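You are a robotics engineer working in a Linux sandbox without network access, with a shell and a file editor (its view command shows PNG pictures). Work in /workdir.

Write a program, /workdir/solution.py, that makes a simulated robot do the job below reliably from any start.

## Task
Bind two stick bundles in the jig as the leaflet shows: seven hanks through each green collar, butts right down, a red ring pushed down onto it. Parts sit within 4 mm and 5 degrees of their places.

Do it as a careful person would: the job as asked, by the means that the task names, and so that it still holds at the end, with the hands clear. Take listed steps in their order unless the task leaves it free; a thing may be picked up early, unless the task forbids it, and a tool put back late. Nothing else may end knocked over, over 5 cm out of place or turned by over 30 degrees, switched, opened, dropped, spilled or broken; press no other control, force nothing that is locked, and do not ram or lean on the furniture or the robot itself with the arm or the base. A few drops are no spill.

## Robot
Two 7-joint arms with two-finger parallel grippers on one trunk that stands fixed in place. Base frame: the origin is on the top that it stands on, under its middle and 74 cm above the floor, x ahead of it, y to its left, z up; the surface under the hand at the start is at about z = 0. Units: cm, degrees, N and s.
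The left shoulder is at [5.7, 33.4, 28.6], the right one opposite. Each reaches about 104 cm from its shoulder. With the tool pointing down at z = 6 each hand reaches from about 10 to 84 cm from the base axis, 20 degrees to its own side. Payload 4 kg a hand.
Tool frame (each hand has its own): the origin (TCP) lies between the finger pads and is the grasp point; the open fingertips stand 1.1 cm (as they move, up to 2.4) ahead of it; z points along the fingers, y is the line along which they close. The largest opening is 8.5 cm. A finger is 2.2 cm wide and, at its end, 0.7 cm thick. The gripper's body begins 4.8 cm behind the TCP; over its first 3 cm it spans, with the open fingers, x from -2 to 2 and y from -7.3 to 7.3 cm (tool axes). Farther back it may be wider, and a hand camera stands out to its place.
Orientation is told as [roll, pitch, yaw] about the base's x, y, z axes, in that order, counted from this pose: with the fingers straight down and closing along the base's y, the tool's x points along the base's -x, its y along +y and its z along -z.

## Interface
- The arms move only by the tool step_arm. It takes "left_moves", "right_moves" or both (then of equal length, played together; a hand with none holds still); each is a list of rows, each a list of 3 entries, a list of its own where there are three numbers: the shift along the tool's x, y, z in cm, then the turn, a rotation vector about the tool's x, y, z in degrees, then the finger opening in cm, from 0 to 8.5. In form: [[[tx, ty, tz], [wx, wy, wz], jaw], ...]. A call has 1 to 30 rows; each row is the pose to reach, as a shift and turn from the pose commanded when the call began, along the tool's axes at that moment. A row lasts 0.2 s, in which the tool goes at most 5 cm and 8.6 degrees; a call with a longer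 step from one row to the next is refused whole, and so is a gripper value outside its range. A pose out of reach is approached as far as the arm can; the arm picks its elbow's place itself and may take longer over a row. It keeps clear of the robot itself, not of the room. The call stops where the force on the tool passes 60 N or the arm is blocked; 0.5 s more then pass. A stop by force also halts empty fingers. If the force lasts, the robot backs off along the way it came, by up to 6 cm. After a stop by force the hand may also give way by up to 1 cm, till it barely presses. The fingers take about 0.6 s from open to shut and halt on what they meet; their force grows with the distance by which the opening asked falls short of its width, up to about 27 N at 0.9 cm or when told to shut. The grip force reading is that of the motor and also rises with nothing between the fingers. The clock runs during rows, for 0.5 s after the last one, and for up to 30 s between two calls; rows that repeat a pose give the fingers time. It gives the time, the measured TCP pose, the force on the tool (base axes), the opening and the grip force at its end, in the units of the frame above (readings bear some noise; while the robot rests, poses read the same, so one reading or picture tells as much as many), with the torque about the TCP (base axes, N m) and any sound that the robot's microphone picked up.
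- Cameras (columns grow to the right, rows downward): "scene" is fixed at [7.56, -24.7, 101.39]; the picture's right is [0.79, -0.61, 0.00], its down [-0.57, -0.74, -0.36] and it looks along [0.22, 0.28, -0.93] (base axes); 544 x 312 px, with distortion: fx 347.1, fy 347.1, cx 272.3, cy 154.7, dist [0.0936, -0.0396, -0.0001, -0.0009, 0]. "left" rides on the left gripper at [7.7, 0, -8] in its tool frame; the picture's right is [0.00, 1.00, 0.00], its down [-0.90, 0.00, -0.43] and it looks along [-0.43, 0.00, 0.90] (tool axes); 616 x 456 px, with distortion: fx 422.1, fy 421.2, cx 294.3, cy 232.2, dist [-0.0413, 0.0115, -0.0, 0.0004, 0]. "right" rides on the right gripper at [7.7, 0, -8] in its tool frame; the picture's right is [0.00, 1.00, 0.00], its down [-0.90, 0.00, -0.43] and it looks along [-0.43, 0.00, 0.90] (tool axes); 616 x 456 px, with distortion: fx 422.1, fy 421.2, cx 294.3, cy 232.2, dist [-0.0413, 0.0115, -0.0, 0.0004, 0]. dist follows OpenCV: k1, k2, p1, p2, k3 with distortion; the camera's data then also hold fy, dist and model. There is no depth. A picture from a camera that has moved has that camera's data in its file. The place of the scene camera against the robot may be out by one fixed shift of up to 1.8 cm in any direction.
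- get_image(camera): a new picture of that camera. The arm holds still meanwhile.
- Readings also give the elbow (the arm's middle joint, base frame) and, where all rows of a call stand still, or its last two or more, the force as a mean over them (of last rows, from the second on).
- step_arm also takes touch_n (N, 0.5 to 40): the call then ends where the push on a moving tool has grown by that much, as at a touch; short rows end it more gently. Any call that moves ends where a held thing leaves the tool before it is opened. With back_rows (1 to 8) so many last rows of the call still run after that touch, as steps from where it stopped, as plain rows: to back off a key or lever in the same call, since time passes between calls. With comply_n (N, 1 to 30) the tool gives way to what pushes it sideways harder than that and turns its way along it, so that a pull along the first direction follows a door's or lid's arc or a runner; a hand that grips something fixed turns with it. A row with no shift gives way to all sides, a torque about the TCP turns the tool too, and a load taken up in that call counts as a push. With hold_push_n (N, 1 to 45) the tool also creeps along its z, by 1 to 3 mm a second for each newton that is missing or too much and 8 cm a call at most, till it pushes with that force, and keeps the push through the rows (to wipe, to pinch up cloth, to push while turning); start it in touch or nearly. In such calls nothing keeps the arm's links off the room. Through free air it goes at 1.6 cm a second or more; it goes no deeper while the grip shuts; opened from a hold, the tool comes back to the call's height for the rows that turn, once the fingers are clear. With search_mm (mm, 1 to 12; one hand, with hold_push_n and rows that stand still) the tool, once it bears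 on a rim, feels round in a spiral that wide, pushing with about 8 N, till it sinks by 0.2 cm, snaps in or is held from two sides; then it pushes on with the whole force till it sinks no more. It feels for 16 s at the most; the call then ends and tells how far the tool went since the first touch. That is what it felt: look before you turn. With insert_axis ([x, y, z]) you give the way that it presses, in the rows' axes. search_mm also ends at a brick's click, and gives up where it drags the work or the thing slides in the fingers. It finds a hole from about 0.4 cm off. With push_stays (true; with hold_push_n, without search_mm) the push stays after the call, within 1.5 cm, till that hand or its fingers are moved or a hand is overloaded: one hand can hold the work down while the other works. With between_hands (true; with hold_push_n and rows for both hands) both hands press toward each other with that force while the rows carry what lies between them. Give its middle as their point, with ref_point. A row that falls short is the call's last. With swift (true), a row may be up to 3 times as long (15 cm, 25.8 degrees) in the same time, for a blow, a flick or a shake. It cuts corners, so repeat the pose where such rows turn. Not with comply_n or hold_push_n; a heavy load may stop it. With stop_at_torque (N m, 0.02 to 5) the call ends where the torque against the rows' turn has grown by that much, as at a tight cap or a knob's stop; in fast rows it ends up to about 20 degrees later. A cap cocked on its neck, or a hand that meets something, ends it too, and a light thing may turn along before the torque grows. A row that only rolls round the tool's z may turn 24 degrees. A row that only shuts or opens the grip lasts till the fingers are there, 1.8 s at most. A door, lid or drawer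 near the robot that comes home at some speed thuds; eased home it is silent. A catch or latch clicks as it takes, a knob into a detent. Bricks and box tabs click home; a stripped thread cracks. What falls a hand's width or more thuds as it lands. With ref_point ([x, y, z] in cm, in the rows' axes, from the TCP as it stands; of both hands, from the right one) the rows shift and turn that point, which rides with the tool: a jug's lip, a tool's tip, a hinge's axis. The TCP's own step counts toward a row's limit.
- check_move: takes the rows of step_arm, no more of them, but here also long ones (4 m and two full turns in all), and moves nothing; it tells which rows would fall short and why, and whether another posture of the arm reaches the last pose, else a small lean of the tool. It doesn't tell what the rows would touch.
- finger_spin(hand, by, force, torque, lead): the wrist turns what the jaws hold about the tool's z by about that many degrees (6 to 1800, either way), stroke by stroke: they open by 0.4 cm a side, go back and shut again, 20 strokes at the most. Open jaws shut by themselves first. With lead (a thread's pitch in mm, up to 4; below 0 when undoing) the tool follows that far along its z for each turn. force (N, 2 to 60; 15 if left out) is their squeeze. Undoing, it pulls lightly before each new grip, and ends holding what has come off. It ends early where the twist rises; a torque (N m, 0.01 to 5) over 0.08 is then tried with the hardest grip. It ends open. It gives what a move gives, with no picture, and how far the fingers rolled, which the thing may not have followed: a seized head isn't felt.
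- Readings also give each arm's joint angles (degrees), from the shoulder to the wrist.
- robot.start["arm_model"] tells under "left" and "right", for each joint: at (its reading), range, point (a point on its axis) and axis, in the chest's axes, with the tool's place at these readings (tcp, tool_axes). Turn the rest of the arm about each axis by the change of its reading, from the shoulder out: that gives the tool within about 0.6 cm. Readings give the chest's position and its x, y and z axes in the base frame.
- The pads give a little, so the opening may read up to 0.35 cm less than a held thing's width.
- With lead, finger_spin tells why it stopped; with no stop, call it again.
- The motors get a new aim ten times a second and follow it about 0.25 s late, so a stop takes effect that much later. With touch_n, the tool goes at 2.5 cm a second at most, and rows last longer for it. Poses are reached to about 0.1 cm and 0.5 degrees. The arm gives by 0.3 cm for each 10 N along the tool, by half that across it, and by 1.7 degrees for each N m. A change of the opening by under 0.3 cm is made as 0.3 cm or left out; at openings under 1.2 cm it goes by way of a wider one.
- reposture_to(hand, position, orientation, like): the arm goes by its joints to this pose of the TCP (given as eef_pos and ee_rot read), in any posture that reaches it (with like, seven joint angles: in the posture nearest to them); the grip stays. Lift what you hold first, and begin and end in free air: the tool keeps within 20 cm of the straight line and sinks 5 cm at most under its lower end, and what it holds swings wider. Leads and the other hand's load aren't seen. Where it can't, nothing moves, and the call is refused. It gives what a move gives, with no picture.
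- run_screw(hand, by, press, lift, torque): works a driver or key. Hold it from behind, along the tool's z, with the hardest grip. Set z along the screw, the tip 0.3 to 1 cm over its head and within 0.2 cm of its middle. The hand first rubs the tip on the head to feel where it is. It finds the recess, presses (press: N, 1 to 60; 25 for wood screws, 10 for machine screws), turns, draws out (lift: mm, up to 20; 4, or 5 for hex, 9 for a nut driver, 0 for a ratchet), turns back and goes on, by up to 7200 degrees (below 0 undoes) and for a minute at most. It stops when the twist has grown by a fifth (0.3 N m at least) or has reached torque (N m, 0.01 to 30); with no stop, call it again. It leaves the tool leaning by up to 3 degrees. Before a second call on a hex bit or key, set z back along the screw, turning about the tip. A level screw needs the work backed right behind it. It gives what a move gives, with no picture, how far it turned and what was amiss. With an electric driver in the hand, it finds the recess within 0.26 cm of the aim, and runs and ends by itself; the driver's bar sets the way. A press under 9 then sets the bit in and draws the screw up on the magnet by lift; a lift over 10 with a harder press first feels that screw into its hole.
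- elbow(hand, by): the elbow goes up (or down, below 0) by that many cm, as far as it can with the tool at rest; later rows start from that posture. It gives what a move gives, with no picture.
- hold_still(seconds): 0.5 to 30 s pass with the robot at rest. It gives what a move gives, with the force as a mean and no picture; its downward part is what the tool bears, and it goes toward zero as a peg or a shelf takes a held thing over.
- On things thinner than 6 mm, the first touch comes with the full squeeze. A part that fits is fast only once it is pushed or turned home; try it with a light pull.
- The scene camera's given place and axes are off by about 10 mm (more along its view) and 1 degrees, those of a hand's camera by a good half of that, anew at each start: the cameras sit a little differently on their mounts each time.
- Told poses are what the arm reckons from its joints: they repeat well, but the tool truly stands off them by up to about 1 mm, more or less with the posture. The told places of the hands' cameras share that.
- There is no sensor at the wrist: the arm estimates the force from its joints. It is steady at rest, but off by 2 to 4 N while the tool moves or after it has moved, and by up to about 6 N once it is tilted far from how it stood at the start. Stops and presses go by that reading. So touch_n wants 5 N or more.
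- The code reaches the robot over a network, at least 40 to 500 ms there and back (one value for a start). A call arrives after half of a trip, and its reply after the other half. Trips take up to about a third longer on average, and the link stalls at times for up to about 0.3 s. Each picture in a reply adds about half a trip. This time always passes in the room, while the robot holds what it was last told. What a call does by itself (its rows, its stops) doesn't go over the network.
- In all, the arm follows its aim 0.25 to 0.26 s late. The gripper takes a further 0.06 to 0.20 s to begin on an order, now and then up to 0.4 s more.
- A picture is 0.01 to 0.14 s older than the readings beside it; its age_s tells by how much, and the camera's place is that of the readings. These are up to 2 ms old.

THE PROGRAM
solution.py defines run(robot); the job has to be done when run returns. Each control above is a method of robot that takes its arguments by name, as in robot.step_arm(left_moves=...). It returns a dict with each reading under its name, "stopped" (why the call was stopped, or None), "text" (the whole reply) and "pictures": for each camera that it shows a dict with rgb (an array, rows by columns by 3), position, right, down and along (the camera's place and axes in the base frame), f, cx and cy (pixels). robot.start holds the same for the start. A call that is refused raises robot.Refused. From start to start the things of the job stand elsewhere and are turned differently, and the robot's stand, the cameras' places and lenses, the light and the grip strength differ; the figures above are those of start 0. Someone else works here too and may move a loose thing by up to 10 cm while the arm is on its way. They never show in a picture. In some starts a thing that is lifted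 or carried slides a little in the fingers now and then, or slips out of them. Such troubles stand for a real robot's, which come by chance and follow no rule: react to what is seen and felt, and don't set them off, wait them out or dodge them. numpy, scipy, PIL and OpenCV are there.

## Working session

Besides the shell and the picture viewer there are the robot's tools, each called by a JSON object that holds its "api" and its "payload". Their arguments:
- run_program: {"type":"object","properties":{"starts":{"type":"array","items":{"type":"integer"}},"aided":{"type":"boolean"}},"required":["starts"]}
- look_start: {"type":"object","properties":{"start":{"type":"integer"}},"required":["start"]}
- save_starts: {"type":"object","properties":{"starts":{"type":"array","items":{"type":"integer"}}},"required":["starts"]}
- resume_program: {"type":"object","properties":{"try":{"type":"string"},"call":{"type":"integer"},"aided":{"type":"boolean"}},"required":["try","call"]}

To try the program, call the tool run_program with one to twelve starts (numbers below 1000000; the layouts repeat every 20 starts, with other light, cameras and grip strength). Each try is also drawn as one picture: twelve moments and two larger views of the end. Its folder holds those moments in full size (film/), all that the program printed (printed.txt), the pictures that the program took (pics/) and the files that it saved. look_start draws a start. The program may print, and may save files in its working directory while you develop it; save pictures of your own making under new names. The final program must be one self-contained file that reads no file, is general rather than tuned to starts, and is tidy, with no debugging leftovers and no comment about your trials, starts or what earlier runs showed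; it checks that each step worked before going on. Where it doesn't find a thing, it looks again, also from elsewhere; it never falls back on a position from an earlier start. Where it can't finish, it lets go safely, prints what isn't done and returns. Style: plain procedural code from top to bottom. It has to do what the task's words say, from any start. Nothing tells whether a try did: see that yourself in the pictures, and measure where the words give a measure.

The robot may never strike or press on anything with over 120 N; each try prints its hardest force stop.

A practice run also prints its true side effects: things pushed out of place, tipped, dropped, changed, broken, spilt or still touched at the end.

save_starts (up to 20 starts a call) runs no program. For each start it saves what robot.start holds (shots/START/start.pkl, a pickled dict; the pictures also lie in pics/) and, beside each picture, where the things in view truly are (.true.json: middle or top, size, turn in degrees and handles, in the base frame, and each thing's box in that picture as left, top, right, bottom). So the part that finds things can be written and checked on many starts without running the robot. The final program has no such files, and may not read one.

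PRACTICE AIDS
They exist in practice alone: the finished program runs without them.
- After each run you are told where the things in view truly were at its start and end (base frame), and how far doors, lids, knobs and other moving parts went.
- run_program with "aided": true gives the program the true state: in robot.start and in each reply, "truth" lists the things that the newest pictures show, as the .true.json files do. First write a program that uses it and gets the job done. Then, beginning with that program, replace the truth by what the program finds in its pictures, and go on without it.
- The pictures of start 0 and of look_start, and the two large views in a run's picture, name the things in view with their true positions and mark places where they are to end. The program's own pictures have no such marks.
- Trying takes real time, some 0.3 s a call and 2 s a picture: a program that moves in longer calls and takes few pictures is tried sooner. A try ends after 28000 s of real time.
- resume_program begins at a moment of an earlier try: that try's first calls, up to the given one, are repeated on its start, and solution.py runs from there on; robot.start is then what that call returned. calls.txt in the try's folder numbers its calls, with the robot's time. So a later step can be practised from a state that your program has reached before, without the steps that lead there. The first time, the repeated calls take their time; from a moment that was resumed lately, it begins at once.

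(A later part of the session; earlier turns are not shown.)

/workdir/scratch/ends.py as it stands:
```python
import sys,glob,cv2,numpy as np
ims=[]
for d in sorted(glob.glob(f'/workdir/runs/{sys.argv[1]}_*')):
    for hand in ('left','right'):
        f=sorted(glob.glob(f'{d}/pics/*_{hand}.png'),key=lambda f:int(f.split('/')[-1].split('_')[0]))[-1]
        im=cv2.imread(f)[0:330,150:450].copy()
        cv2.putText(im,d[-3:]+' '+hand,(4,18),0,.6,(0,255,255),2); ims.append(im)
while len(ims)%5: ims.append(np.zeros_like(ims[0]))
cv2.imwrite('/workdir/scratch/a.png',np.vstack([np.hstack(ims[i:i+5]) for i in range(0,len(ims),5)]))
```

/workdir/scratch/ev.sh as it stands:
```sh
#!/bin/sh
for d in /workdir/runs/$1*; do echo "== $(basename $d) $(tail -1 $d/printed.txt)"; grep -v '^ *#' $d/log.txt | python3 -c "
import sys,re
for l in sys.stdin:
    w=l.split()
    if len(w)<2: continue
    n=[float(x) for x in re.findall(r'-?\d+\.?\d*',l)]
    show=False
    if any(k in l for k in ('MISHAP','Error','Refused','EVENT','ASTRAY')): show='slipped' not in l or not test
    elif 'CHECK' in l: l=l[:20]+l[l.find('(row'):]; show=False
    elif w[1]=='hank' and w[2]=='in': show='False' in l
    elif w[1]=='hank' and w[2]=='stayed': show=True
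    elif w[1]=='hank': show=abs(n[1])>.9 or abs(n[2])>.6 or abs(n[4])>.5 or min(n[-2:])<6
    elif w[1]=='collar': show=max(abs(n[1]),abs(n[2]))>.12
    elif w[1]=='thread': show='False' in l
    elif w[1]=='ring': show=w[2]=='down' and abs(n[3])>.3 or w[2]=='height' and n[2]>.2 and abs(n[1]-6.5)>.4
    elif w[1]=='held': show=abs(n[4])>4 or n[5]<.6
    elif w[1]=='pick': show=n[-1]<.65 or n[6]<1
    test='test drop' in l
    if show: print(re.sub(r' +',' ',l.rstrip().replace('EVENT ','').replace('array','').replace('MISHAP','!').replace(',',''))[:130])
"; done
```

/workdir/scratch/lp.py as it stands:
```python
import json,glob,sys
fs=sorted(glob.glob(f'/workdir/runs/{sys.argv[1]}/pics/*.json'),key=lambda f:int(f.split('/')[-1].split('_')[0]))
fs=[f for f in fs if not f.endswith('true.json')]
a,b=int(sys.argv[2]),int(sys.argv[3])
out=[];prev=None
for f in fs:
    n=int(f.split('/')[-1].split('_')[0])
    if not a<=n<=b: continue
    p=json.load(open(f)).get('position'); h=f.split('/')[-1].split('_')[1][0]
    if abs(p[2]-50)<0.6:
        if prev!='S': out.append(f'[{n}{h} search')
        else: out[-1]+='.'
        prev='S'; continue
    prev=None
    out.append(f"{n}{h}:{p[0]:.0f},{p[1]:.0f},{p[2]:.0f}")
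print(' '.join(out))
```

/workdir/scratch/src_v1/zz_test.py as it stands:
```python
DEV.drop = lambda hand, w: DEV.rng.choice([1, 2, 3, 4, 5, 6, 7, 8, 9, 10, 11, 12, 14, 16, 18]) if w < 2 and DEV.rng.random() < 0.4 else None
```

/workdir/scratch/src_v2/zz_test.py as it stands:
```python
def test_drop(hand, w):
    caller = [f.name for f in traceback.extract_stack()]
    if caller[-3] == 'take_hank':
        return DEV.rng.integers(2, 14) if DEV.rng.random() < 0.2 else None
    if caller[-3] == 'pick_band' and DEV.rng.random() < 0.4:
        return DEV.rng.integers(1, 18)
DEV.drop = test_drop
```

```bash
cd /workdir; sh scratch/ev.sh 067 | grep -v "injected\| lean \|test lean" | cut -c1-120; python3 scratch/ends.py 067
```

```text
== 067_start280 Both bundles are bound.
 37.7 leaflet 2.35 22.6 -0.01
 78.2 leaflet 3.53 22.7 -0.01
 342.9 found (([38.05 -9.4 2.25]) ([-0.95 0.31 -0.02]))
 373.6 turn -7.5 0.69 0.09
 438.0 hank [ 0.14 -0.69 -0.02 -0.02] [ 0.07 -0.01 0. ] [18.5 15.57 18.67]
 474.8 hank [ 0.24 -0.95 0. 0. ] [ 0.15 -0.01 0.01] [21.06 17.25 21.94]
 510.8 hank [ 0.21 -1.05 -0.04 -0.06] [ 0.1 -0.01 0. ] [20.25 15. 15.97]
 548.7 hank [ 0.23 -1.06 -0.06 -0.08] [ 0.14 -0.01 0.01] [20.42 15.24 17.38]
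 584.1 hank [ 0.27 -1.39 -0.02 -0.04] [ 0.18 -0.01 0.01] [16.1 16.91 19.93]
 833.6 found (([32.69 -4.54 23.68]) ([-0.35 0.12 -0.93]))
 847.8 ! add_hank left the fingers did not close on the part
 943.3 found (([32.45 -5.19 14.82]) ([-0.69 0.43 -0.58]))
 960.2 ASTRAY right 1.87
 964.0 ASTRAY right 1.87
 981.1 turn -6.0 0.68 0.24
1011.2 hank [0.09 0.75 0.02 0.04] [-0.06 0.01 -0. ] [45.23 25.6 27.33]
1150.8 found (([51.52 5.02 0.77]) ([-0.36 -0.93 -0.01]))
1176.9 turn 0.5 0.72 0.2
1334.3 pick ring [34.52 10.19 4.8 ] [0. 0. 1.] [-0.02 -0.08 0. ] 0.61
1543.9 held ring [-0.81 0.04 1.67] 5.06 0.99
== 067_start285 Both bundles are bound.
 39.7 leaflet 3.98 18.3 0.02
 80.0 leaflet 4.21 18.3 0.02
 147.4 held collar [ 0.13 -0.05 2.23] -7.11 0.92
 606.0 found (([13.33 7.84 0.54]) ([ 0.87 -0.48 0.11]))
 637.5 turn -2.0 0.46 0.28
 663.2 ! add_hank left the part slipped out of the fingers
 716.4 found (([44.68 17.63 0.75]) ([-0.99 -0.11 -0.01]))
 749.4 turn -1.0 0.62 0.25
 847.1 ! add_hank left the part slipped out of the fingers
 925.3 found None
1036.9 found None
1057.5 ! add_hank left the part slipped out of the fingers
1200.2 found (([36.86 29.59 25.74]) ([ 0.01 0.01 -1. ]))
1365.5 found (([37.69 33.3 27.15]) ([-0.02 0.07 -1. ]))
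1380.5 hank [ 0.61 -0.66 -0.02 0.14] [ 0.15 -0.01 0.01] [22.27 21.24 24.06]
1484.1 pick ring [18.04 27.32 0.8 ] [0. 0. 1.] [ 2.87 -4.8 0. ] 0.2
1484.1 ! fit_ring left the ring is no longer where it was
1789.2 held ring [-0.95 -0.05 1.62] 4.07 0.95
== 067_start287 Both bundles are bound.
 29.5 leaflet 4.82 15.3 -0.22
 61.7 leaflet 4.57 15.2 -0.22
 330.4 found (([ -1.72 -15.61 0.22]) ([0.42 0.91 0.02]))
 428.3 found (([ -1.86 -15.68 0.16]) ([0.43 0.9 0.02]))
 525.4 found (([ -1.68 -15.61 0.56]) ([0.42 0.91 0.01]))
 623.4 found (([ -1.77 -15.65 0.5 ]) ([0.43 0.9 0.01]))
 719.4 found (([ -1.67 -15.61 0.42]) ([0.43 0.9 0.01]))
 719.4 ! add_hank right a fallen hank could not be reached
 785.7 found (([ -1.69 -15.68 0.8 ]) ([ 0.42 0.91 -0.01]))
 798.0 ! add_hank right the part slipped out of the fingers
 845.5 found (([ -1.28 -15.78 0.68]) ([ 0.4 0.92 -0. ]))
 861.0 ! add_hank right the part slipped out of the fingers
 917.2 found (([ -0.83 -15.63 0.63]) ([ 0.39 0.92 -0. ]))
 936.9 ! add_hank right the part slipped out of the fingers
1010.0 found (([ 2.2 -26.8 0.38]) ([0.1 0.99 0.02]))
1038.8 turn -7.5 0.86 0.12
1130.0 hank [-0.05 1.06 -0.06 0.08] [-0.01 0. -0. ] [39.49 26.12 22.54]
1187.0 found (([ 40.22 -13.22 2.97]) ([-0.95 0.3 -0.09]))
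1200.7 ! add_hank left the part slipped out of the fingers
1247.8 found (([ 40.79 -13.2 3.49]) ([-0.95 0.29 -0.09]))
1278.1 turn 3.5 0.51 0.26
1517.4 found (([35.28 1.15 25. ]) ([-0.23 -0.13 -0.96]))
1556.8 turn -5.0 0.57 0.13
1585.0 hank [-0.21 0.83 0.02 -0.52] [ 0.03 -0. 0. ] [49.62 26.58 30.07]
1880.5 held ring [-0.68 -0.1 1.53] 7.83 0.98
1897.4 thread 0.4 120 False [ -0.3 0.34 -12.71] [-1.3 -2.1 -3.2]
1900.2 held ring [-0.9 -0.1 1.71] 16.49 1.0
1900.2 ! fit_ring right the ring has turned too far in the fingers
1907.6 ASTRAY right 1.51
1982.7 held ring [-0.75 -0.13 1.67] 5.95 0.97
== 067_start288 Both bundles are bound.
 30.0 leaflet 4.06 18.5 0.32
 60.9 leaflet 4.61 18.5 0.32
 344.6 found (([ 35.78 -16.57 25.98]) ([-0.03 0.23 -0.97]))
 358.6 ! add_hank right the fingers met something beside a fallen hank
 427.3 found (([ 34.85 -18.38 21.54]) ([ 0.12 0.57 -0.81]))
 435.0 ! add_hank right the fingers met something beside a fallen hank
 502.3 found (([ 34.43 -17.74 21.63]) ([ 0.2 0.53 -0.83]))
 518.7 ASTRAY left 2.26
 521.8 ASTRAY left 1.67
 526.6 ! add_hank right the arm could not reach its pose
 614.2 found (([ 34.65 -15.06 25.46]) ([ 0.13 0.24 -0.96]))
 709.0 found (([ 36.47 -15.1 23.65]) ([ 0.05 0.3 -0.95]))
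 722.3 ! add_hank right the fingers did not close on the part
 793.4 found None
 815.1 hank [ 0.05 1.5 0. -0.3 ] [-0.04 0. -0. ] [20.91 17.88 23.23]
 890.6 found (([ 34.85 -16.51 25. ]) ([ 0.12 0.34 -0.93]))
 918.1 turn 9.5 0.82 0.11
1047.3 found (([ 35.66 -14.96 25.96]) ([ 0.06 0.11 -0.99]))
1076.8 turn -6.5 0.87 0.01
1162.7 ! add_hank left the part slipped out of the fingers
1230.3 found (([42.08 14.28 25.85]) ([ 0.01 0.01 -1. ]))
1457.5 found (([35.27 0.92 24.71]) ([-0.22 -0.12 -0.97]))
1491.9 turn -21.5 0.74 0.05
1519.1 hank [-0.1 0.77 -0.18 -0.08] [-0.07 0.01 -0. ] [44.49 25.07 20.44]
```

View /workdir/scratch/a.png

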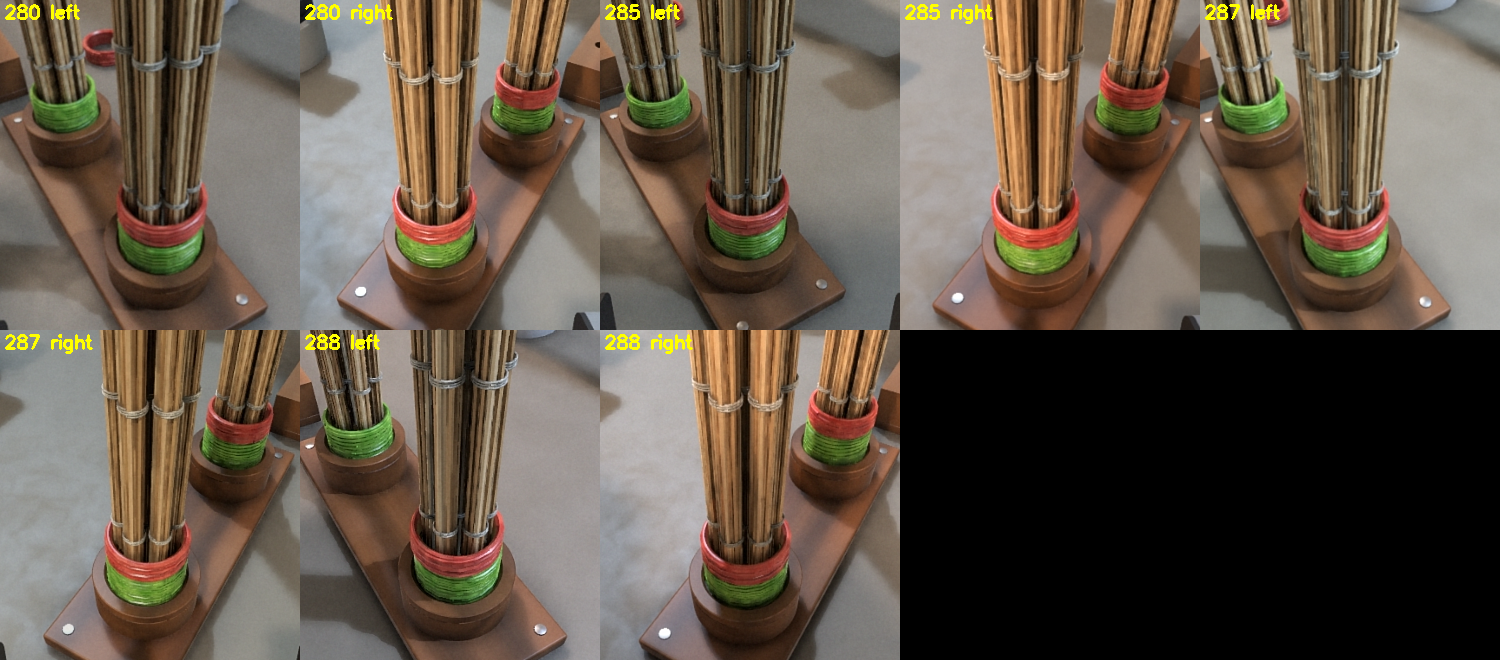

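```bash
cd /workdir && rm -f src/zz_test.py && cat scratch/final.py && python3 scratch/final.py && cp solution.py scratch/final_v4.py && rm -rf scratch/src_v9 && cp -r src scratch/src_v9 && wc solution.py && grep -n "note(\|DEV\|open(\|pickle\|truth" solution.py; awk 'length>120' solution.py | head; python3 -m pyflakes solution.py 2>&1 | head
```

```text
"""Builds the final file: no dev parts, no notes."""
import glob, re
text=''.join(open(f).read() for f in sorted(glob.glob('/workdir/src/[a-d]*_*.py')))
lines=text.split('\n'); out=[]
for i,l in enumerate(lines):
    if l.lstrip().startswith('note('):
        ind=len(l)-len(l.lstrip()); nxt=lines[i+1]
        if out[-1].rstrip().endswith(':') and len(nxt)-len(nxt.lstrip())<ind:
            assert out[-1].lstrip().startswith('if '), out[-1]
            out.pop()
        continue
    out.append(l)
open('/workdir/solution.py','w').write('\n'.join(out))
 1647  9992 75765 solution.py
python3.13: No module named pyflakes
```

```bash
cd /workdir && python3 - <<'E'
import ast,re,builtins
src=open('solution.py').read(); t=ast.parse(src)
names=[n.id for n in ast.walk(t) if isinstance(n,ast.Name) and isinstance(n.ctx,ast.Load)]
top=[]
for n in t.body:
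    if isinstance(n,(ast.FunctionDef,ast.ClassDef)): top.append(n.name)
    elif isinstance(n,ast.Assign): top+=[x.id for tt in n.targets for x in ast.walk(tt) if isinstance(x,ast.Name)]
    elif isinstance(n,(ast.Import,ast.ImportFrom)): top+=[(a.asname or a.name) for a in n.names]
print('unused top:',[n for n in top if n not in names])
print('dups:',{n for n in top if top.count(n)>1})
for f in t.body:
    if isinstance(f,ast.FunctionDef):
        st={n.id for n in ast.walk(f) if isinstance(n,ast.Name) and isinstance(n.ctx,ast.Store)}|{a.arg for n in ast.walk(f) if isinstance(n,ast.arguments) for a in n.args+([n.vararg] if n.vararg else [])+([n.kwarg] if n.kwarg else [])}|{n.name for n in ast.walk(f) if isinstance(n,(ast.FunctionDef,ast.ExceptHandler)) and n is not f and n.name}
        ld={n.id for n in ast.walk(f) if isinstance(n,ast.Name) and isinstance(n.ctx,ast.Load)}
        un=st-ld-{'_'}; miss=ld-st-set(top)-set(dir(builtins))
        if un or miss: print(f.name,'unused',un,'missing',miss)
E
```

```text
unused top: []
dups: set()
move unused set() missing {'step', 'touch'}
```

{"api": "run_program", "payload": {"starts": [290,291,292,293,294,295,296,297,298,299]}}

```text
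start 290: the program ran to its end; ended at 934 s after 488 calls; force stops 0; side effects: none; picture: runs/068_start290/film.png
truly, at the start (base frame, cm): palm stick hank middle [42.6, 34.5, 13.3], turned -90.0 degrees; palm stick hank middle [42.6, 29.5, 13.3], turned -90.0 degrees; palm stick hank middle [42.6, 24.5, 13.3], turned -90.0 degrees; palm stick hank middle [42.6, 19.5, 13.3], turned -90.0 degrees; palm stick hank middle [37.6, 32.0, 13.3], turned -90.0 degrees; palm stick hank middle [37.6, 27.0, 13.3], turned -90.0 degrees; palm stick hank middle [37.6, 22.0, 13.3], turned -90.0 degrees; green raffia collar middle [27.4, 16.4, 1.4], turned 4.0 degrees; red raffia ring middle [24.8, 33.3, 0.8], turned 91.0 degrees; palm stick hank middle [42.6, -17.5, 13.3], turned -90.0 degrees; palm stick hank middle [42.6, -22.5, 13.3], turned -90.0 degrees; palm stick hank middle [42.6, -27.5, 13.3], turned -90.0 degrees; palm stick hank middle [42.6, -32.5, 13.3], turned -90.0 degrees; palm stick hank middle [37.6, -20.0, 13.3], turned -90.0 degrees; palm stick hank middle [37.6, -25.0, 13.3], turned -90.0 degrees; palm stick hank middle [37.6, -30.0, 13.3], turned -90.0 degrees
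truly, at the end (base frame, cm): palm stick hank middle [33.3, 8.7, 13.7], turned -90.0 degrees; palm stick hank middle [34.5, 9.4, 13.7], turned -90.0 degrees; palm stick hank middle [35.8, 8.7, 13.7], turned -90.0 degrees; palm stick hank middle [34.5, 8.0, 13.7], turned -90.0 degrees; palm stick hank middle [33.3, 7.4, 13.7], turned -90.0 degrees; palm stick hank middle [34.5, 6.7, 13.7], turned -90.0 degrees; palm stick hank middle [35.5, 7.3, 13.7], turned -90.0 degrees; green raffia collar middle [34.5, 8.0, 4.8], turned 2.0 degrees; red raffia ring middle [34.5, 8.0, 7.0], turned 107.0 degrees; palm stick hank middle [34.5, -6.0, 13.7], turned -90.0 degrees; palm stick hank middle [35.7, -6.7, 13.7], turned -90.0 degrees; palm stick hank middle [34.5, -7.3, 13.7], turned -90.0 degrees; palm stick hank middle [33.4, -6.7, 13.7], turned -90.0 degrees; palm stick hank middle [35.7, -5.3, 13.7], turned -90.0 degrees; palm stick hank middle [34.5, -4.6, 13.7], turned -90.0 degrees; palm stick hank middle [33.3, -5.3, 13.7], turned -90.0 degrees
Both bundles are bound.

start 291: the program ran to its end; ended at 953 s after 466 calls; force stops 0; side effects: none; picture: runs/068_start291/film.png
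truly, at the start (base frame, cm): palm stick hank middle [42.6, 34.5, 13.3], turned -90.0 degrees; palm stick hank middle [42.6, 29.5, 13.3], turned -90.0 degrees; palm stick hank middle [42.6, 24.5, 13.3], turned -90.0 degrees; palm stick hank middle [42.6, 19.5, 13.3], turned -90.0 degrees; palm stick hank middle [37.6, 32.0, 13.3], turned -90.0 degrees; palm stick hank middle [37.6, 27.0, 13.3], turned -90.0 degrees; palm stick hank middle [37.6, 22.0, 13.3], turned -90.0 degrees; green raffia collar middle [25.9, 19.6, 1.4], turned 148.0 degrees; red raffia ring middle [17.6, 23.3, 0.8], turned 8.0 degrees; palm stick hank middle [42.6, -17.5, 13.3], turned -90.0 degrees; palm stick hank middle [42.6, -22.5, 13.3], turned -90.0 degrees; palm stick hank middle [42.6, -27.5, 13.3], turned -90.0 degrees; palm stick hank middle [42.6, -32.5, 13.3], turned -90.0 degrees; palm stick hank middle [37.6, -20.0, 13.3], turned -90.0 degrees; palm stick hank middle [37.6, -25.0, 13.3], turned -90.0 degrees; palm stick hank middle [37.6, -30.0, 13.3], turned -90.0 degrees
truly, at the end (base frame, cm): palm stick hank middle [33.4, 8.7, 13.7], turned -90.0 degrees; palm stick hank middle [34.5, 9.4, 13.7], turned -90.0 degrees; palm stick hank middle [35.8, 8.6, 13.7], turned -90.0 degrees; palm stick hank middle [34.5, 8.0, 13.7], turned -90.0 degrees; palm stick hank middle [33.3, 7.3, 13.7], turned -90.0 degrees; palm stick hank middle [34.5, 6.6, 13.7], turned -90.0 degrees; palm stick hank middle [35.7, 7.3, 13.7], turned -90.0 degrees; green raffia collar middle [34.5, 8.0, 4.8], turned 146.0 degrees; red raffia ring middle [34.5, 8.0, 7.0], turned -92.0 degrees; palm stick hank middle [34.5, -5.9, 13.7], turned -90.0 degrees; palm stick hank middle [35.6, -6.7, 13.7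], turned -90.0 degrees; palm stick hank middle [34.5, -7.5, 13.7], turned -90.0 degrees; palm stick hank middle [33.2, -6.7, 13.7], turned -90.0 degrees; palm stick hank middle [35.7, -5.3, 13.7], turned -88.0 degrees; palm stick hank middle [34.5, -4.6, 13.7], turned -90.0 degrees; palm stick hank middle [33.3, -5.3, 13.7], turned -90.0 degrees
Both bundles are bound.

start 292: the program ran to its end; ended at 886 s after 457 calls; force stops 0; side effects: none; picture: runs/068_start292/film.png
truly, at the start (base frame, cm): palm stick hank middle [37.6, 29.5, 13.3], turned -90.0 degrees; palm stick hank middle [37.6, 24.5, 13.3], turned -90.0 degrees; palm stick hank middle [37.6, 19.5, 13.3], turned -90.0 degrees; palm stick hank middle [37.6, 14.5, 13.3], turned -90.0 degrees; palm stick hank middle [32.6, 27.0, 13.3], turned -90.0 degrees; palm stick hank middle [32.6, 22.0, 13.3], turned -90.0 degrees; palm stick hank middle [32.6, 17.0, 13.3], turned -90.0 degrees; green raffia collar middle [18.8, 5.8, 1.4], turned -14.0 degrees; red raffia ring middle [23.2, 16.0, 0.8], turned 104.0 degrees; palm stick hank middle [37.6, -22.5, 13.3], turned -90.0 degrees; palm stick hank middle [37.6, -27.5, 13.3], turned -90.0 degrees; palm stick hank middle [37.6, -32.5, 13.3], turned -90.0 degrees; palm stick hank middle [37.6, -37.5, 13.3], turned -90.0 degrees; palm stick hank middle [32.6, -25.0, 13.3], turned -90.0 degrees; palm stick hank middle [32.6, -30.0, 13.3], turned -90.0 degrees; palm stick hank middle [32.6, -35.0, 13.3], turned -90.0 degrees
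truly, at the end (base frame, cm): palm stick hank middle [28.1, 3.7, 13.7], turned -90.0 degrees; palm stick hank middle [29.5, 4.3, 13.7], turned -90.0 degrees; palm stick hank middle [30.7, 3.7, 13.7], turned -90.0 degrees; palm stick hank middle [29.5, 3.0, 13.7], turned -90.0 degrees; palm stick hank middle [28.4, 2.3, 13.7], turned -90.0 degrees; palm stick hank middle [29.4, 1.6, 13.7], turned -90.0 degrees; palm stick hank middle [30.7, 2.3, 13.7], turned -90.0 degrees; green raffia collar middle [29.5, 3.0, 4.8], turned 16.0 degrees; red raffia ring middle [29.5, 3.0, 7.0], turned 30.0 degrees; palm stick hank middle [29.5, -11.0, 13.7], turned -90.0 degrees; palm stick hank middle [30.8, -11.6, 13.7], turned -92.0 degrees; palm stick hank middle [29.5, -12.4, 13.7], turned -90.0 degrees; palm stick hank middle [28.3, -11.6, 13.7], turned -90.0 degrees; palm stick hank middle [30.7, -10.3, 13.7], turned -90.0 degrees; palm stick hank middle [29.5, -9.6, 13.7], turned -90.0 degrees; palm stick hank middle [28.4, -10.3, 13.7], turned -90.0 degrees
Both bundles are bound.

start 293: the program ran to its end; ended at 978 s after 531 calls; force stops 0; side effects: none; picture: runs/068_start293/film.png
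truly, at the start (base frame, cm): palm stick hank middle [42.6, 24.5, 13.3], turned -90.0 degrees; palm stick hank middle [42.6, 19.5, 13.3], turned -90.0 degrees; palm stick hank middle [42.6, 14.5, 13.3], turned -90.0 degrees; palm stick hank middle [42.6, 9.5, 13.3], turned -90.0 degrees; palm stick hank middle [37.6, 22.0, 13.3], turned -90.0 degrees; palm stick hank middle [37.6, 17.0, 13.3], turned -90.0 degrees; palm stick hank middle [37.6, 12.0, 13.3], turned -90.0 degrees; green raffia collar middle [14.8, -3.5, 1.4], turned -100.0 degrees; red raffia ring middle [13.7, 17.3, 0.8], turned 157.0 degrees; palm stick hank middle [42.6, -27.5, 13.3], turned -90.0 degrees; palm stick hank middle [42.6, -32.5, 13.3], turned -90.0 degrees; palm stick hank middle [42.6, -37.5, 13.3], turned -90.0 degrees; palm stick hank middle [42.6, -42.5, 13.3], turned -90.0 degrees; palm stick hank middle [37.6, -30.0, 13.3], turned -90.0 degrees; palm stick hank middle [37.6, -35.0, 13.3], turned -90.0 degrees; palm stick hank middle [37.6, -40.0, 13.3], turned -90.0 degrees
truly, at the end (base frame, cm): palm stick hank middle [33.4, -1.3, 13.7], turned -90.0 degrees; palm stick hank middle [34.5, -0.6, 13.7], turned -90.0 degrees; palm stick hank middle [35.6, -1.3, 13.7], turned -90.0 degrees; palm stick hank middle [34.5, -2.0, 13.7], turned -90.0 degrees; palm stick hank middle [33.1, -2.7, 13.7], turned -89.0 degrees; palm stick hank middle [34.5, -3.4, 13.7], turned -90.0 degrees; palm stick hank middle [35.8, -2.7, 13.7], turned -90.0 degrees; green raffia collar middle [34.5, -2.0, 4.8], turned -130.0 degrees; red raffia ring middle [34.5, -2.0, 7.0], turned 30.0 degrees; palm stick hank middle [34.5, -16.0, 13.7], turned -89.0 degrees; palm stick hank middle [35.7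, -16.7, 13.7], turned -90.0 degrees; palm stick hank middle [34.5, -17.4, 13.7], turned -86.0 degrees; palm stick hank middle [33.2, -16.7, 13.7], turned -90.0 degrees; palm stick hank middle [35.6, -15.2, 13.7], turned -90.0 degrees; palm stick hank middle [34.5, -14.5, 13.7], turned -89.0 degrees; palm stick hank middle [33.4, -15.3, 13.7], turned -90.0 degrees
Both bundles are bound.

start 294: the program ran to its end; ended at 959 s after 456 calls; force stops 0; side effects: none; picture: runs/068_start294/film.png
truly, at the start (base frame, cm): palm stick hank middle [42.6, 34.5, 13.3], turned -90.0 degrees; palm stick hank middle [42.6, 29.5, 13.3], turned -90.0 degrees; palm stick hank middle [42.6, 24.5, 13.3], turned -90.0 degrees; palm stick hank middle [42.6, 19.5, 13.3], turned -90.0 degrees; palm stick hank middle [37.6, 32.0, 13.3], turned -90.0 degrees; palm stick hank middle [37.6, 27.0, 13.3], turned -90.0 degrees; palm stick hank middle [37.6, 22.0, 13.3], turned -90.0 degrees; green raffia collar middle [14.1, 10.4, 1.4], turned 4.0 degrees; red raffia ring middle [20.1, 29.0, 0.8], turned -149.0 degrees; palm stick hank middle [42.6, -17.5, 13.3], turned -90.0 degrees; palm stick hank middle [42.6, -22.5, 13.3], turned -90.0 degrees; palm stick hank middle [42.6, -27.5, 13.3], turned -90.0 degrees; palm stick hank middle [42.6, -32.5, 13.3], turned -90.0 degrees; palm stick hank middle [37.6, -20.0, 13.3], turned -90.0 degrees; palm stick hank middle [37.6, -25.0, 13.3], turned -90.0 degrees; palm stick hank middle [37.6, -30.0, 13.3], turned -90.0 degrees
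truly, at the end (base frame, cm): palm stick hank middle [33.4, 8.7, 13.7], turned -90.0 degrees; palm stick hank middle [34.5, 9.4, 13.7], turned -90.0 degrees; palm stick hank middle [35.6, 8.7, 13.7], turned -90.0 degrees; palm stick hank middle [34.5, 8.0, 13.7], turned -90.0 degrees; palm stick hank middle [33.2, 7.3, 13.7], turned -90.0 degrees; palm stick hank middle [34.5, 6.6, 13.7], turned -90.0 degrees; palm stick hank middle [35.6, 7.3, 13.7], turned -90.0 degrees; green raffia collar middle [34.5, 8.0, 4.8], turned 0.0 degrees; red raffia ring middle [34.5, 8.0, 7.0], turned -75.0 degrees; palm stick hank middle [34.5, -6.0, 13.7], turned -90.0 degrees; palm stick hank middle [35.7, -6.7, 13.7], turned -90.0 degrees; palm stick hank middle [33.4, -6.7, 13.7], turned -90.0 degrees; palm stick hank middle [35.7, -5.4, 13.7], turned -90.0 degrees; palm stick hank middle [34.5, -4.6, 13.7], turned -90.0 degrees; palm stick hank middle [33.3, -5.3, 13.7], turned -90.0 degrees; green raffia collar middle [34.5, -6.0, 4.8], turned -60.0 degrees
Both bundles are bound.

start 295: the program ran to its end; ended at 974 s after 490 calls; force stops 0; side effects: none; picture: runs/068_start295/film.png
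truly, at the start (base frame, cm): palm stick hank middle [42.6, 24.5, 13.3], turned -90.0 degrees; palm stick hank middle [42.6, 19.5, 13.3], turned -90.0 degrees; palm stick hank middle [42.6, 14.5, 13.3], turned -90.0 degrees; palm stick hank middle [42.6, 9.5, 13.3], turned -90.0 degrees; palm stick hank middle [37.6, 22.0, 13.3], turned -90.0 degrees; palm stick hank middle [37.6, 17.0, 13.3], turned -90.0 degrees; palm stick hank middle [37.6, 12.0, 13.3], turned -90.0 degrees; green raffia collar middle [21.8, -5.6, 1.4], turned 129.0 degrees; red raffia ring middle [18.8, 11.7, 0.8], turned -30.0 degrees; palm stick hank middle [42.6, -27.5, 13.3], turned -90.0 degrees; palm stick hank middle [42.6, -32.5, 13.3], turned -90.0 degrees; palm stick hank middle [42.6, -37.5, 13.3], turned -90.0 degrees; palm stick hank middle [42.6, -42.5, 13.3], turned -90.0 degrees; palm stick hank middle [37.6, -30.0, 13.3], turned -90.0 degrees; palm stick hank middle [37.6, -35.0, 13.3], turned -90.0 degrees; palm stick hank middle [37.6, -40.0, 13.3], turned -90.0 degrees
truly, at the end (base frame, cm): palm stick hank middle [33.2, -1.3, 13.7], turned -90.0 degrees; palm stick hank middle [34.5, -0.6, 13.7], turned -91.0 degrees; palm stick hank middle [35.7, -1.3, 13.7], turned -89.0 degrees; palm stick hank middle [34.5, -2.0, 13.7], turned -90.0 degrees; palm stick hank middle [33.4, -2.7, 13.7], turned -90.0 degrees; palm stick hank middle [35.7, -2.7, 13.7], turned -90.0 degrees; green raffia collar middle [34.5, -2.0, 4.8], turned 129.0 degrees; red raffia ring middle [34.5, -2.0, 7.0], turned -135.0 degrees; palm stick hank middle [34.5, -16.0, 13.7], turned -90.0 degrees; palm stick hank middle [35.7, -16.7, 13.7], turned -90.0 degrees; palm stick hank middle [33.3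, -16.7, 13.7], turned -90.0 degrees; palm stick hank middle [35.7, -15.3, 13.7], turned -90.0 degrees; palm stick hank middle [34.4, -14.7, 13.7], turned -90.0 degrees; palm stick hank middle [33.3, -15.4, 13.7], turned -90.0 degrees; green raffia collar middle [34.5, -16.0, 4.8], turned 161.0 degrees; red raffia ring middle [34.5, -16.0, 7.0], turned 110.0 degrees
Both bundles are bound.

start 296: the program ran to its end; ended at 1091 s after 547 calls; force stops 0; side effects: none; picture: runs/068_start296/film.png
truly, at the start (base frame, cm): palm stick hank middle [42.6, 24.5, 13.3], turned -90.0 degrees; palm stick hank middle [42.6, 19.5, 13.3], turned -90.0 degrees; palm stick hank middle [42.6, 14.5, 13.3], turned -90.0 degrees; palm stick hank middle [42.6, 9.5, 13.3], turned -90.0 degrees; palm stick hank middle [37.6, 22.0, 13.3], turned -90.0 degrees; palm stick hank middle [37.6, 17.0, 13.3], turned -90.0 degrees; palm stick hank middle [37.6, 12.0, 13.3], turned -90.0 degrees; green raffia collar middle [25.9, 8.9, 1.4], turned -56.0 degrees; red raffia ring middle [20.2, 19.3, 0.8], turned -44.0 degrees; palm stick hank middle [42.6, -27.5, 13.3], turned -90.0 degrees; palm stick hank middle [42.6, -32.5, 13.3], turned -90.0 degrees; palm stick hank middle [42.6, -37.5, 13.3], turned -90.0 degrees; palm stick hank middle [42.6, -42.5, 13.3], turned -90.0 degrees; palm stick hank middle [37.6, -30.0, 13.3], turned -90.0 degrees; palm stick hank middle [37.6, -35.0, 13.3], turned -90.0 degrees; palm stick hank middle [37.6, -40.0, 13.3], turned -90.0 degrees
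truly, at the end (base frame, cm): palm stick hank middle [33.4, -1.4, 13.7], turned -90.0 degrees; palm stick hank middle [34.4, -0.6, 13.7], turned -83.0 degrees; palm stick hank middle [35.7, -1.3, 13.7], turned -90.0 degrees; palm stick hank middle [34.5, -2.0, 13.7], turned -90.0 degrees; palm stick hank middle [33.4, -2.7, 13.7], turned -90.0 degrees; palm stick hank middle [34.5, -3.4, 13.7], turned -90.0 degrees; palm stick hank middle [35.8, -2.7, 13.7], turned -89.0 degrees; green raffia collar middle [34.5, -2.0, 4.8], turned -60.0 degrees; red raffia ring middle [34.5, -2.0, 7.0], turned -30.0 degrees; palm stick hank middle [34.5, -16.0, 13.7], turned -90.0 degrees; palm stick hank middle [35.7, -16.6, 13.7], turned -90.0 degrees; palm stick hank middle [33.4, -16.7, 13.7], turned -90.0 degrees; palm stick hank middle [35.7, -15.3, 13.7], turned -90.0 degrees; palm stick hank middle [34.4, -14.6, 13.7], turned -90.0 degrees; palm stick hank middle [33.3, -15.3, 13.7], turned -90.0 degrees; green raffia collar middle [34.5, -16.0, 4.8], turned 60.0 degrees
Both bundles are bound.

start 297: the program ran to its end; ended at 866 s after 488 calls; force stops 0; side effects: none; picture: runs/068_start297/film.png
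truly, at the start (base frame, cm): palm stick hank middle [42.6, 44.5, 13.3], turned -90.0 degrees; palm stick hank middle [42.6, 39.5, 13.3], turned -90.0 degrees; palm stick hank middle [42.6, 34.5, 13.3], turned -90.0 degrees; palm stick hank middle [42.6, 29.5, 13.3], turned -90.0 degrees; palm stick hank middle [37.6, 42.0, 13.3], turned -90.0 degrees; palm stick hank middle [37.6, 37.0, 13.3], turned -90.0 degrees; palm stick hank middle [37.6, 32.0, 13.3], turned -90.0 degrees; green raffia collar middle [23.4, 9.0, 1.4], turned -109.0 degrees; red raffia ring middle [25.4, 28.6, 0.8], turned -130.0 degrees; palm stick hank middle [42.6, -7.5, 13.3], turned -90.0 degrees; palm stick hank middle [42.6, -12.5, 13.3], turned -90.0 degrees; palm stick hank middle [42.6, -17.5, 13.3], turned -90.0 degrees; palm stick hank middle [42.6, -22.5, 13.3], turned -90.0 degrees; palm stick hank middle [37.6, -10.0, 13.3], turned -90.0 degrees; palm stick hank middle [37.6, -15.0, 13.3], turned -90.0 degrees; palm stick hank middle [37.6, -20.0, 13.3], turned -90.0 degrees
truly, at the end (base frame, cm): palm stick hank middle [33.4, 18.7, 13.7], turned -90.0 degrees; palm stick hank middle [34.5, 19.4, 13.7], turned -90.0 degrees; palm stick hank middle [35.7, 18.6, 13.7], turned -90.0 degrees; palm stick hank middle [34.5, 18.0, 13.7], turned -90.0 degrees; palm stick hank middle [33.3, 17.3, 13.7], turned -90.0 degrees; palm stick hank middle [34.5, 16.6, 13.7], turned -89.0 degrees; palm stick hank middle [35.8, 17.3, 13.7], turned -89.0 degrees; green raffia collar middle [34.5, 18.0, 4.8], turned -109.0 degrees; red raffia ring middle [34.5, 18.0, 7.0], turned -114.0 degrees; palm stick hank middle [34.5, 4.0, 13.7], turned -91.0 degrees; palm stick hank middle [35.8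, 3.3, 13.7], turned -91.0 degrees; palm stick hank middle [34.5, 2.6, 13.7], turned -90.0 degrees; palm stick hank middle [33.3, 3.3, 13.7], turned -90.0 degrees; palm stick hank middle [35.8, 4.7, 13.7], turned -92.0 degrees; palm stick hank middle [34.5, 5.4, 13.7], turned -90.0 degrees; palm stick hank middle [33.3, 4.7, 13.7], turned -88.0 degrees
Both bundles are bound.

start 298: the program ran to its end; ended at 895 s after 484 calls; force stops 0; side effects: none; picture: runs/068_start298/film.png
truly, at the start (base frame, cm): palm stick hank middle [42.6, 44.5, 13.3], turned -90.0 degrees; palm stick hank middle [42.6, 39.5, 13.3], turned -90.0 degrees; palm stick hank middle [42.6, 34.5, 13.3], turned -90.0 degrees; palm stick hank middle [42.6, 29.5, 13.3], turned -90.0 degrees; palm stick hank middle [37.6, 42.0, 13.3], turned -90.0 degrees; palm stick hank middle [37.6, 37.0, 13.3], turned -90.0 degrees; palm stick hank middle [37.6, 32.0, 13.3], turned -90.0 degrees; green raffia collar middle [23.3, 23.9, 1.4], turned 73.0 degrees; red raffia ring middle [27.1, 32.2, 0.8], turned 15.0 degrees; palm stick hank middle [42.6, -7.5, 13.3], turned -90.0 degrees; palm stick hank middle [42.6, -12.5, 13.3], turned -90.0 degrees; palm stick hank middle [42.6, -17.5, 13.3], turned -90.0 degrees; palm stick hank middle [42.6, -22.5, 13.3], turned -90.0 degrees; palm stick hank middle [37.6, -10.0, 13.3], turned -90.0 degrees; palm stick hank middle [37.6, -15.0, 13.3], turned -90.0 degrees; palm stick hank middle [37.6, -20.0, 13.3], turned -90.0 degrees
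truly, at the end (base frame, cm): palm stick hank middle [33.2, 18.7, 13.7], turned -83.0 degrees; palm stick hank middle [34.5, 19.3, 13.7], turned -90.0 degrees; palm stick hank middle [35.6, 18.7, 13.7], turned -90.0 degrees; palm stick hank middle [34.5, 18.0, 13.7], turned -90.0 degrees; palm stick hank middle [33.2, 17.3, 13.7], turned -81.0 degrees; palm stick hank middle [34.5, 16.6, 13.7], turned -90.0 degrees; palm stick hank middle [35.6, 17.3, 13.7], turned -90.0 degrees; green raffia collar middle [34.5, 18.0, 4.8], turned 45.0 degrees; red raffia ring middle [34.5, 18.0, 7.0], turned -39.0 degrees; palm stick hank middle [34.5, 4.0, 13.7], turned -90.0 degrees; palm stick hank middle [35.7, 3.3, 13.7], turned -90.0 degrees; palm stick hank middle [34.5, 2.6, 13.7], turned -89.0 degrees; palm stick hank middle [33.4, 3.3, 13.7], turned -89.0 degrees; palm stick hank middle [35.7, 4.8, 13.7], turned -90.0 degrees; palm stick hank middle [34.5, 5.4, 13.7], turned -90.0 degrees; palm stick hank middle [33.3, 4.7, 13.7], turned -90.0 degrees
Both bundles are bound.

start 299: the program ran to its end; ended at 892 s after 457 calls; force stops 0; side effects: none; picture: runs/068_start299/film.png
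truly, at the start (base frame, cm): palm stick hank middle [42.6, 34.5, 13.3], turned -90.0 degrees; palm stick hank middle [42.6, 29.5, 13.3], turned -90.0 degrees; palm stick hank middle [42.6, 24.5, 13.3], turned -90.0 degrees; palm stick hank middle [42.6, 19.5, 13.3], turned -90.0 degrees; palm stick hank middle [37.6, 32.0, 13.3], turned -90.0 degrees; palm stick hank middle [37.6, 27.0, 13.3], turned -90.0 degrees; palm stick hank middle [37.6, 22.0, 13.3], turned -90.0 degrees; green raffia collar middle [24.4, 16.9, 1.4], turned 82.0 degrees; red raffia ring middle [16.8, 24.3, 0.8], turned -130.0 degrees; palm stick hank middle [42.6, -17.5, 13.3], turned -90.0 degrees; palm stick hank middle [42.6, -22.5, 13.3], turned -90.0 degrees; palm stick hank middle [42.6, -27.5, 13.3], turned -90.0 degrees; palm stick hank middle [42.6, -32.5, 13.3], turned -90.0 degrees; palm stick hank middle [37.6, -20.0, 13.3], turned -90.0 degrees; palm stick hank middle [37.6, -25.0, 13.3], turned -90.0 degrees; palm stick hank middle [37.6, -30.0, 13.3], turned -90.0 degrees
truly, at the end (base frame, cm): palm stick hank middle [33.2, 8.7, 13.7], turned -89.0 degrees; palm stick hank middle [34.5, 9.4, 13.7], turned -90.0 degrees; palm stick hank middle [35.7, 8.7, 13.7], turned -89.0 degrees; palm stick hank middle [34.5, 8.0, 13.7], turned -90.0 degrees; palm stick hank middle [33.3, 7.3, 13.7], turned -90.0 degrees; palm stick hank middle [34.5, 6.7, 13.7], turned -90.0 degrees; palm stick hank middle [35.7, 7.3, 13.7], turned -89.0 degrees; green raffia collar middle [34.5, 8.0, 4.8], turned 83.0 degrees; red raffia ring middle [34.5, 8.0, 7.0], turned 3.0 degrees; palm stick hank middle [34.5, -6.0, 13.7], turned -90.0 degrees; palm stick hank middle [35.7, -6.7, 13.7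], turned -91.0 degrees; palm stick hank middle [34.5, -7.3, 13.7], turned -90.0 degrees; palm stick hank middle [33.3, -6.7, 13.7], turned -90.0 degrees; palm stick hank middle [35.7, -5.4, 13.7], turned -90.0 degrees; palm stick hank middle [34.5, -4.6, 13.7], turned -90.0 degrees; palm stick hank middle [33.3, -5.3, 13.7], turned -90.0 degrees
Both bundles are bound.
```

```bash
cd /workdir; cat scratch/ends.py; python3 scratch/ends.py 068; ls runs/068_start294 runs/068_start294/film; for s in 290 291 293 295 296 297 298; do echo "== $s"; python3 scratch/lp.py 068_start$s 140 2000 | tr '\n' ' ' | cut -c1-700; echo; done
```

```text
import sys,glob,cv2,numpy as np
ims=[]
for d in sorted(glob.glob(f'/workdir/runs/{sys.argv[1]}_*')):
    for hand in ('left','right'):
        f=sorted(glob.glob(f'{d}/pics/*_{hand}.png'),key=lambda f:int(f.split('/')[-1].split('_')[0]))[-1]
        im=cv2.imread(f)[0:330,150:450].copy()
        cv2.putText(im,d[-3:]+' '+hand,(4,18),0,.6,(0,255,255),2); ims.append(im)
while len(ims)%5: ims.append(np.zeros_like(ims[0]))
cv2.imwrite('/workdir/scratch/a.png',np.vstack([np.hstack(ims[i:i+5]) for i in range(0,len(ims),5)]))
runs/068_start294:
calls.txt
film
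film.png
pics
printed.txt
solution.py

runs/068_start294/film:
00_0s.png
01_38s.png
02_63s.png
03_106s.png
04_151s.png
05_230s.png
06_292s.png
07_407s.png
08_561s.png
09_737s.png
10_822s.png
11_959s.png
== 290
145l:35,8,33 153l:27,0,41 169r:27,2,41 183r:27,2,41 197r:27,2,41 210r:27,2,41 223r:27,2,41 237r:27,2,41 250r:27,2,41 266l:27,0,41 279l:27,0,41 292l:27,0,41 305l:27,0,41 318l:27,0,41 331l:27,0,41 354l:42,21,36 357l:27,1,55 360l:27,29,55 363l:21,5,52 367l:14,-9,55 370l:38,0,52 374l:29,20,14 376l:28,22,9 382l:52,14,20 393l:40,29,23 395l:40,25,21 400l:37,12,41 409l:42,21,25 441r:42,-19,36 444r:27,-1,55 447r:27,-29,55 450r:21,-5,52 453r:14,9,55 456r:38,-0,52 461r:32,-19,17 463r:31,-20,12 473r:42,-19,36 476r:27,-1,55 479r:27,-29,55 482r:21,-5,52 485r:14,9,55 488r:38,-0,52 493r:39,-16,17 495r:38,-17,12 500r:45,-9,23 511r:40,-27,23 513r:40,-23,20 517r:37,-10,41 526r:42,-19,25 

== 291
146l:35,8,33 158l:35,8,33 166l:27,0,41 182r:27,2,41 196r:27,2,41 209r:27,2,41 223r:27,2,41 236r:27,2,41 249r:27,2,41 262r:27,2,41 277l:27,0,41 291l:27,0,41 304l:27,0,41 317l:27,0,41 330l:27,0,41 343l:27,0,41 366l:42,21,36 369l:27,1,55 372l:27,29,55 375l:21,5,52 378l:14,-9,55 382l:38,0,52 386l:18,10,14 388l:18,12,9 394l:28,14,20 405l:40,29,23 407l:39,25,20 411l:37,12,41 420l:42,21,25 452r:42,-19,36 455r:27,-1,55 458r:27,-29,55 461r:21,-5,52 464r:14,9,55 467r:38,-0,52 472r:28,-22,14 474r:26,-24,9 479r:50,-9,20 490r:40,-27,23 492r:40,-23,20 497r:37,-10,41 505r:42,-19,25 

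== 293
141l:27,1,55 144l:27,29,55 147l:21,5,52 150l:14,-9,55 154l:38,0,52 159l:19,-10,21 161l:19,-10,15 167l:35,-10,26 175l:35,-2,33 183l:27,-10,41 199r:27,-8,41 213r:27,-8,41 226r:27,-8,41 240r:27,-8,41 253r:27,-8,41 266r:27,-8,41 279r:27,-8,41 295l:27,-10,41 308l:27,-10,41 321l:27,-10,41 334l:27,-10,41 347l:27,-10,41 359l:27,-10,41 383l:42,11,36 386l:27,1,55 389l:27,29,55 392l:21,5,52 395l:14,-9,55 399l:38,0,52 403l:14,4,14 405l:14,6,9 411l:26,10,20 422l:40,19,23 424l:39,15,20 429l:37,2,41 437l:42,11,25 469r:42,-29,36 472r:27,-1,55 475r:27,-29,55 478r:21,-5,52 481r:14,9,55 484r:38,-0,52 489r:22,-13,14 491r:22,-16,9 496r:49,-19,20 507r:43,-37,23 509r:41,-32,20 514r:37,-20,41 520r:37,-21,41 535r:42

== 295
147l:34,-2,33 155l:27,-10,41 172r:27,-9,41 186r:27,-9,41 200r:27,-8,41 213r:27,-8,41 227r:27,-8,41 240r:27,-8,41 254r:27,-8,41 269l:27,-10,41 282l:27,-10,41 295l:27,-10,41 308l:27,-10,41 321l:27,-10,41 334l:27,-10,41 358l:42,11,36 361l:27,1,55 364l:27,29,55 367l:21,5,52 370l:14,-9,55 373l:38,0,52 378l:19,0,17 380l:19,2,12 385l:29,8,23 397l:39,19,23 399l:39,15,20 403l:37,2,41 412l:42,11,25 444r:42,-29,36 447r:27,-1,55 450r:27,-29,55 453r:21,-6,52 456r:14,9,55 460r:38,-0,52 464r:32,-28,14 466r:29,-29,10 477r:42,-29,36 480r:27,-1,55 483r:27,-29,55 486r:21,-6,52 489r:14,9,55 492r:38,-0,52 497r:18,-9,14 499r:18,-11,9 505r:46,-41,20 516r:40,-38,23 518r:40,-33,21 523r:37,-20,41 531r:42,-29,25 

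== 296
146l:35,-2,33 158l:35,-2,33 166l:27,-10,41 182r:27,-8,41 196r:27,-8,41 209r:27,-8,41 223r:27,-8,41 237r:27,-8,41 250r:27,-8,41 263r:27,-8,41 280l:27,-10,41 293l:27,-10,41 306l:27,-10,41 319l:27,-10,41 [328l search........ 372l:36,13,60 384l:27,-10,41 401l:27,-10,41 417l:27,-10,41 422l:27,-10,41 445l:42,11,36 448l:27,1,55 451l:27,29,55 454l:21,6,52 457l:14,-9,55 460l:38,0,52 465l:23,9,17 467l:23,10,12 472l:49,5,23 483l:40,20,23 485l:40,15,20 490l:37,2,41 498l:42,11,25 529r:42,-29,36 532r:27,-1,55 536r:27,-29,55 539r:21,-5,52 542r:14,9,55 545r:38,-0,52 549r:19,-14,10 551r:19,-17,6 561r:40,-44,17 573r:43,-37,23 575r:41,-33,20 579r:37,-20,41 589r:42,-29,25 

== 297
144l:34,18,33 152l:27,10,41 168r:27,12,41 182r:27,12,41 195r:27,12,41 209r:27,12,41 223r:27,12,41 236r:27,12,41 249r:27,12,41 265l:27,11,41 278l:27,10,41 291l:27,10,41 304l:27,10,41 317l:27,10,41 330l:27,11,41 353l:42,31,36 357l:27,1,55 360l:27,29,55 363l:21,6,52 366l:14,-9,55 369l:38,0,52 374l:36,29,17 376l:35,29,12 386l:42,31,36 389l:27,1,55 392l:27,29,55 395l:21,5,52 398l:14,-9,55 402l:38,0,52 406l:22,12,14 408l:22,15,9 413l:49,21,20 425l:42,39,23 427l:41,35,20 431l:37,22,41 440l:42,31,25 472r:42,-9,36 475r:27,-1,55 478r:27,-29,55 481r:21,-6,52 484r:14,9,55 487r:38,-0,52 491r:22,-2,17 493r:23,-3,12 498r:29,-6,23 510r:39,-18,23 512r:39,-13,20 516r:37,-0,41 526r:42,-9,25 

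== 298
140l:27,1,55 143l:27,29,55 147l:21,6,52 150l:14,-9,55 153l:38,0,52 158l:29,14,18 160l:28,16,13 166l:34,7,24 174l:34,18,33 182l:27,10,41 198r:27,12,41 211r:27,11,41 225r:27,12,41 238r:27,11,41 252r:27,11,41 265r:27,11,41 278r:27,11,41 293l:27,10,41 306l:27,10,41 319l:27,10,41 332l:27,10,41 345l:27,10,41 358l:27,10,41 382l:42,31,36 385l:27,1,55 388l:27,29,55 391l:21,6,52 394l:14,-9,55 397l:38,0,52 402l:37,29,17 404l:36,30,12 409l:45,21,23 421l:42,39,23 423l:41,35,20 427l:36,22,41 436l:42,31,25 468r:42,-9,36 471r:27,-1,55 474r:27,-29,55 477r:21,-6,52 480r:14,9,55 483r:38,-0,52 488r:19,-6,17 490r:20,-7,12 495r:28,-6,23 506r:39,-18,23 508r:39,-13,20 512r:37,-0,41 522r:42,-9,25 
```

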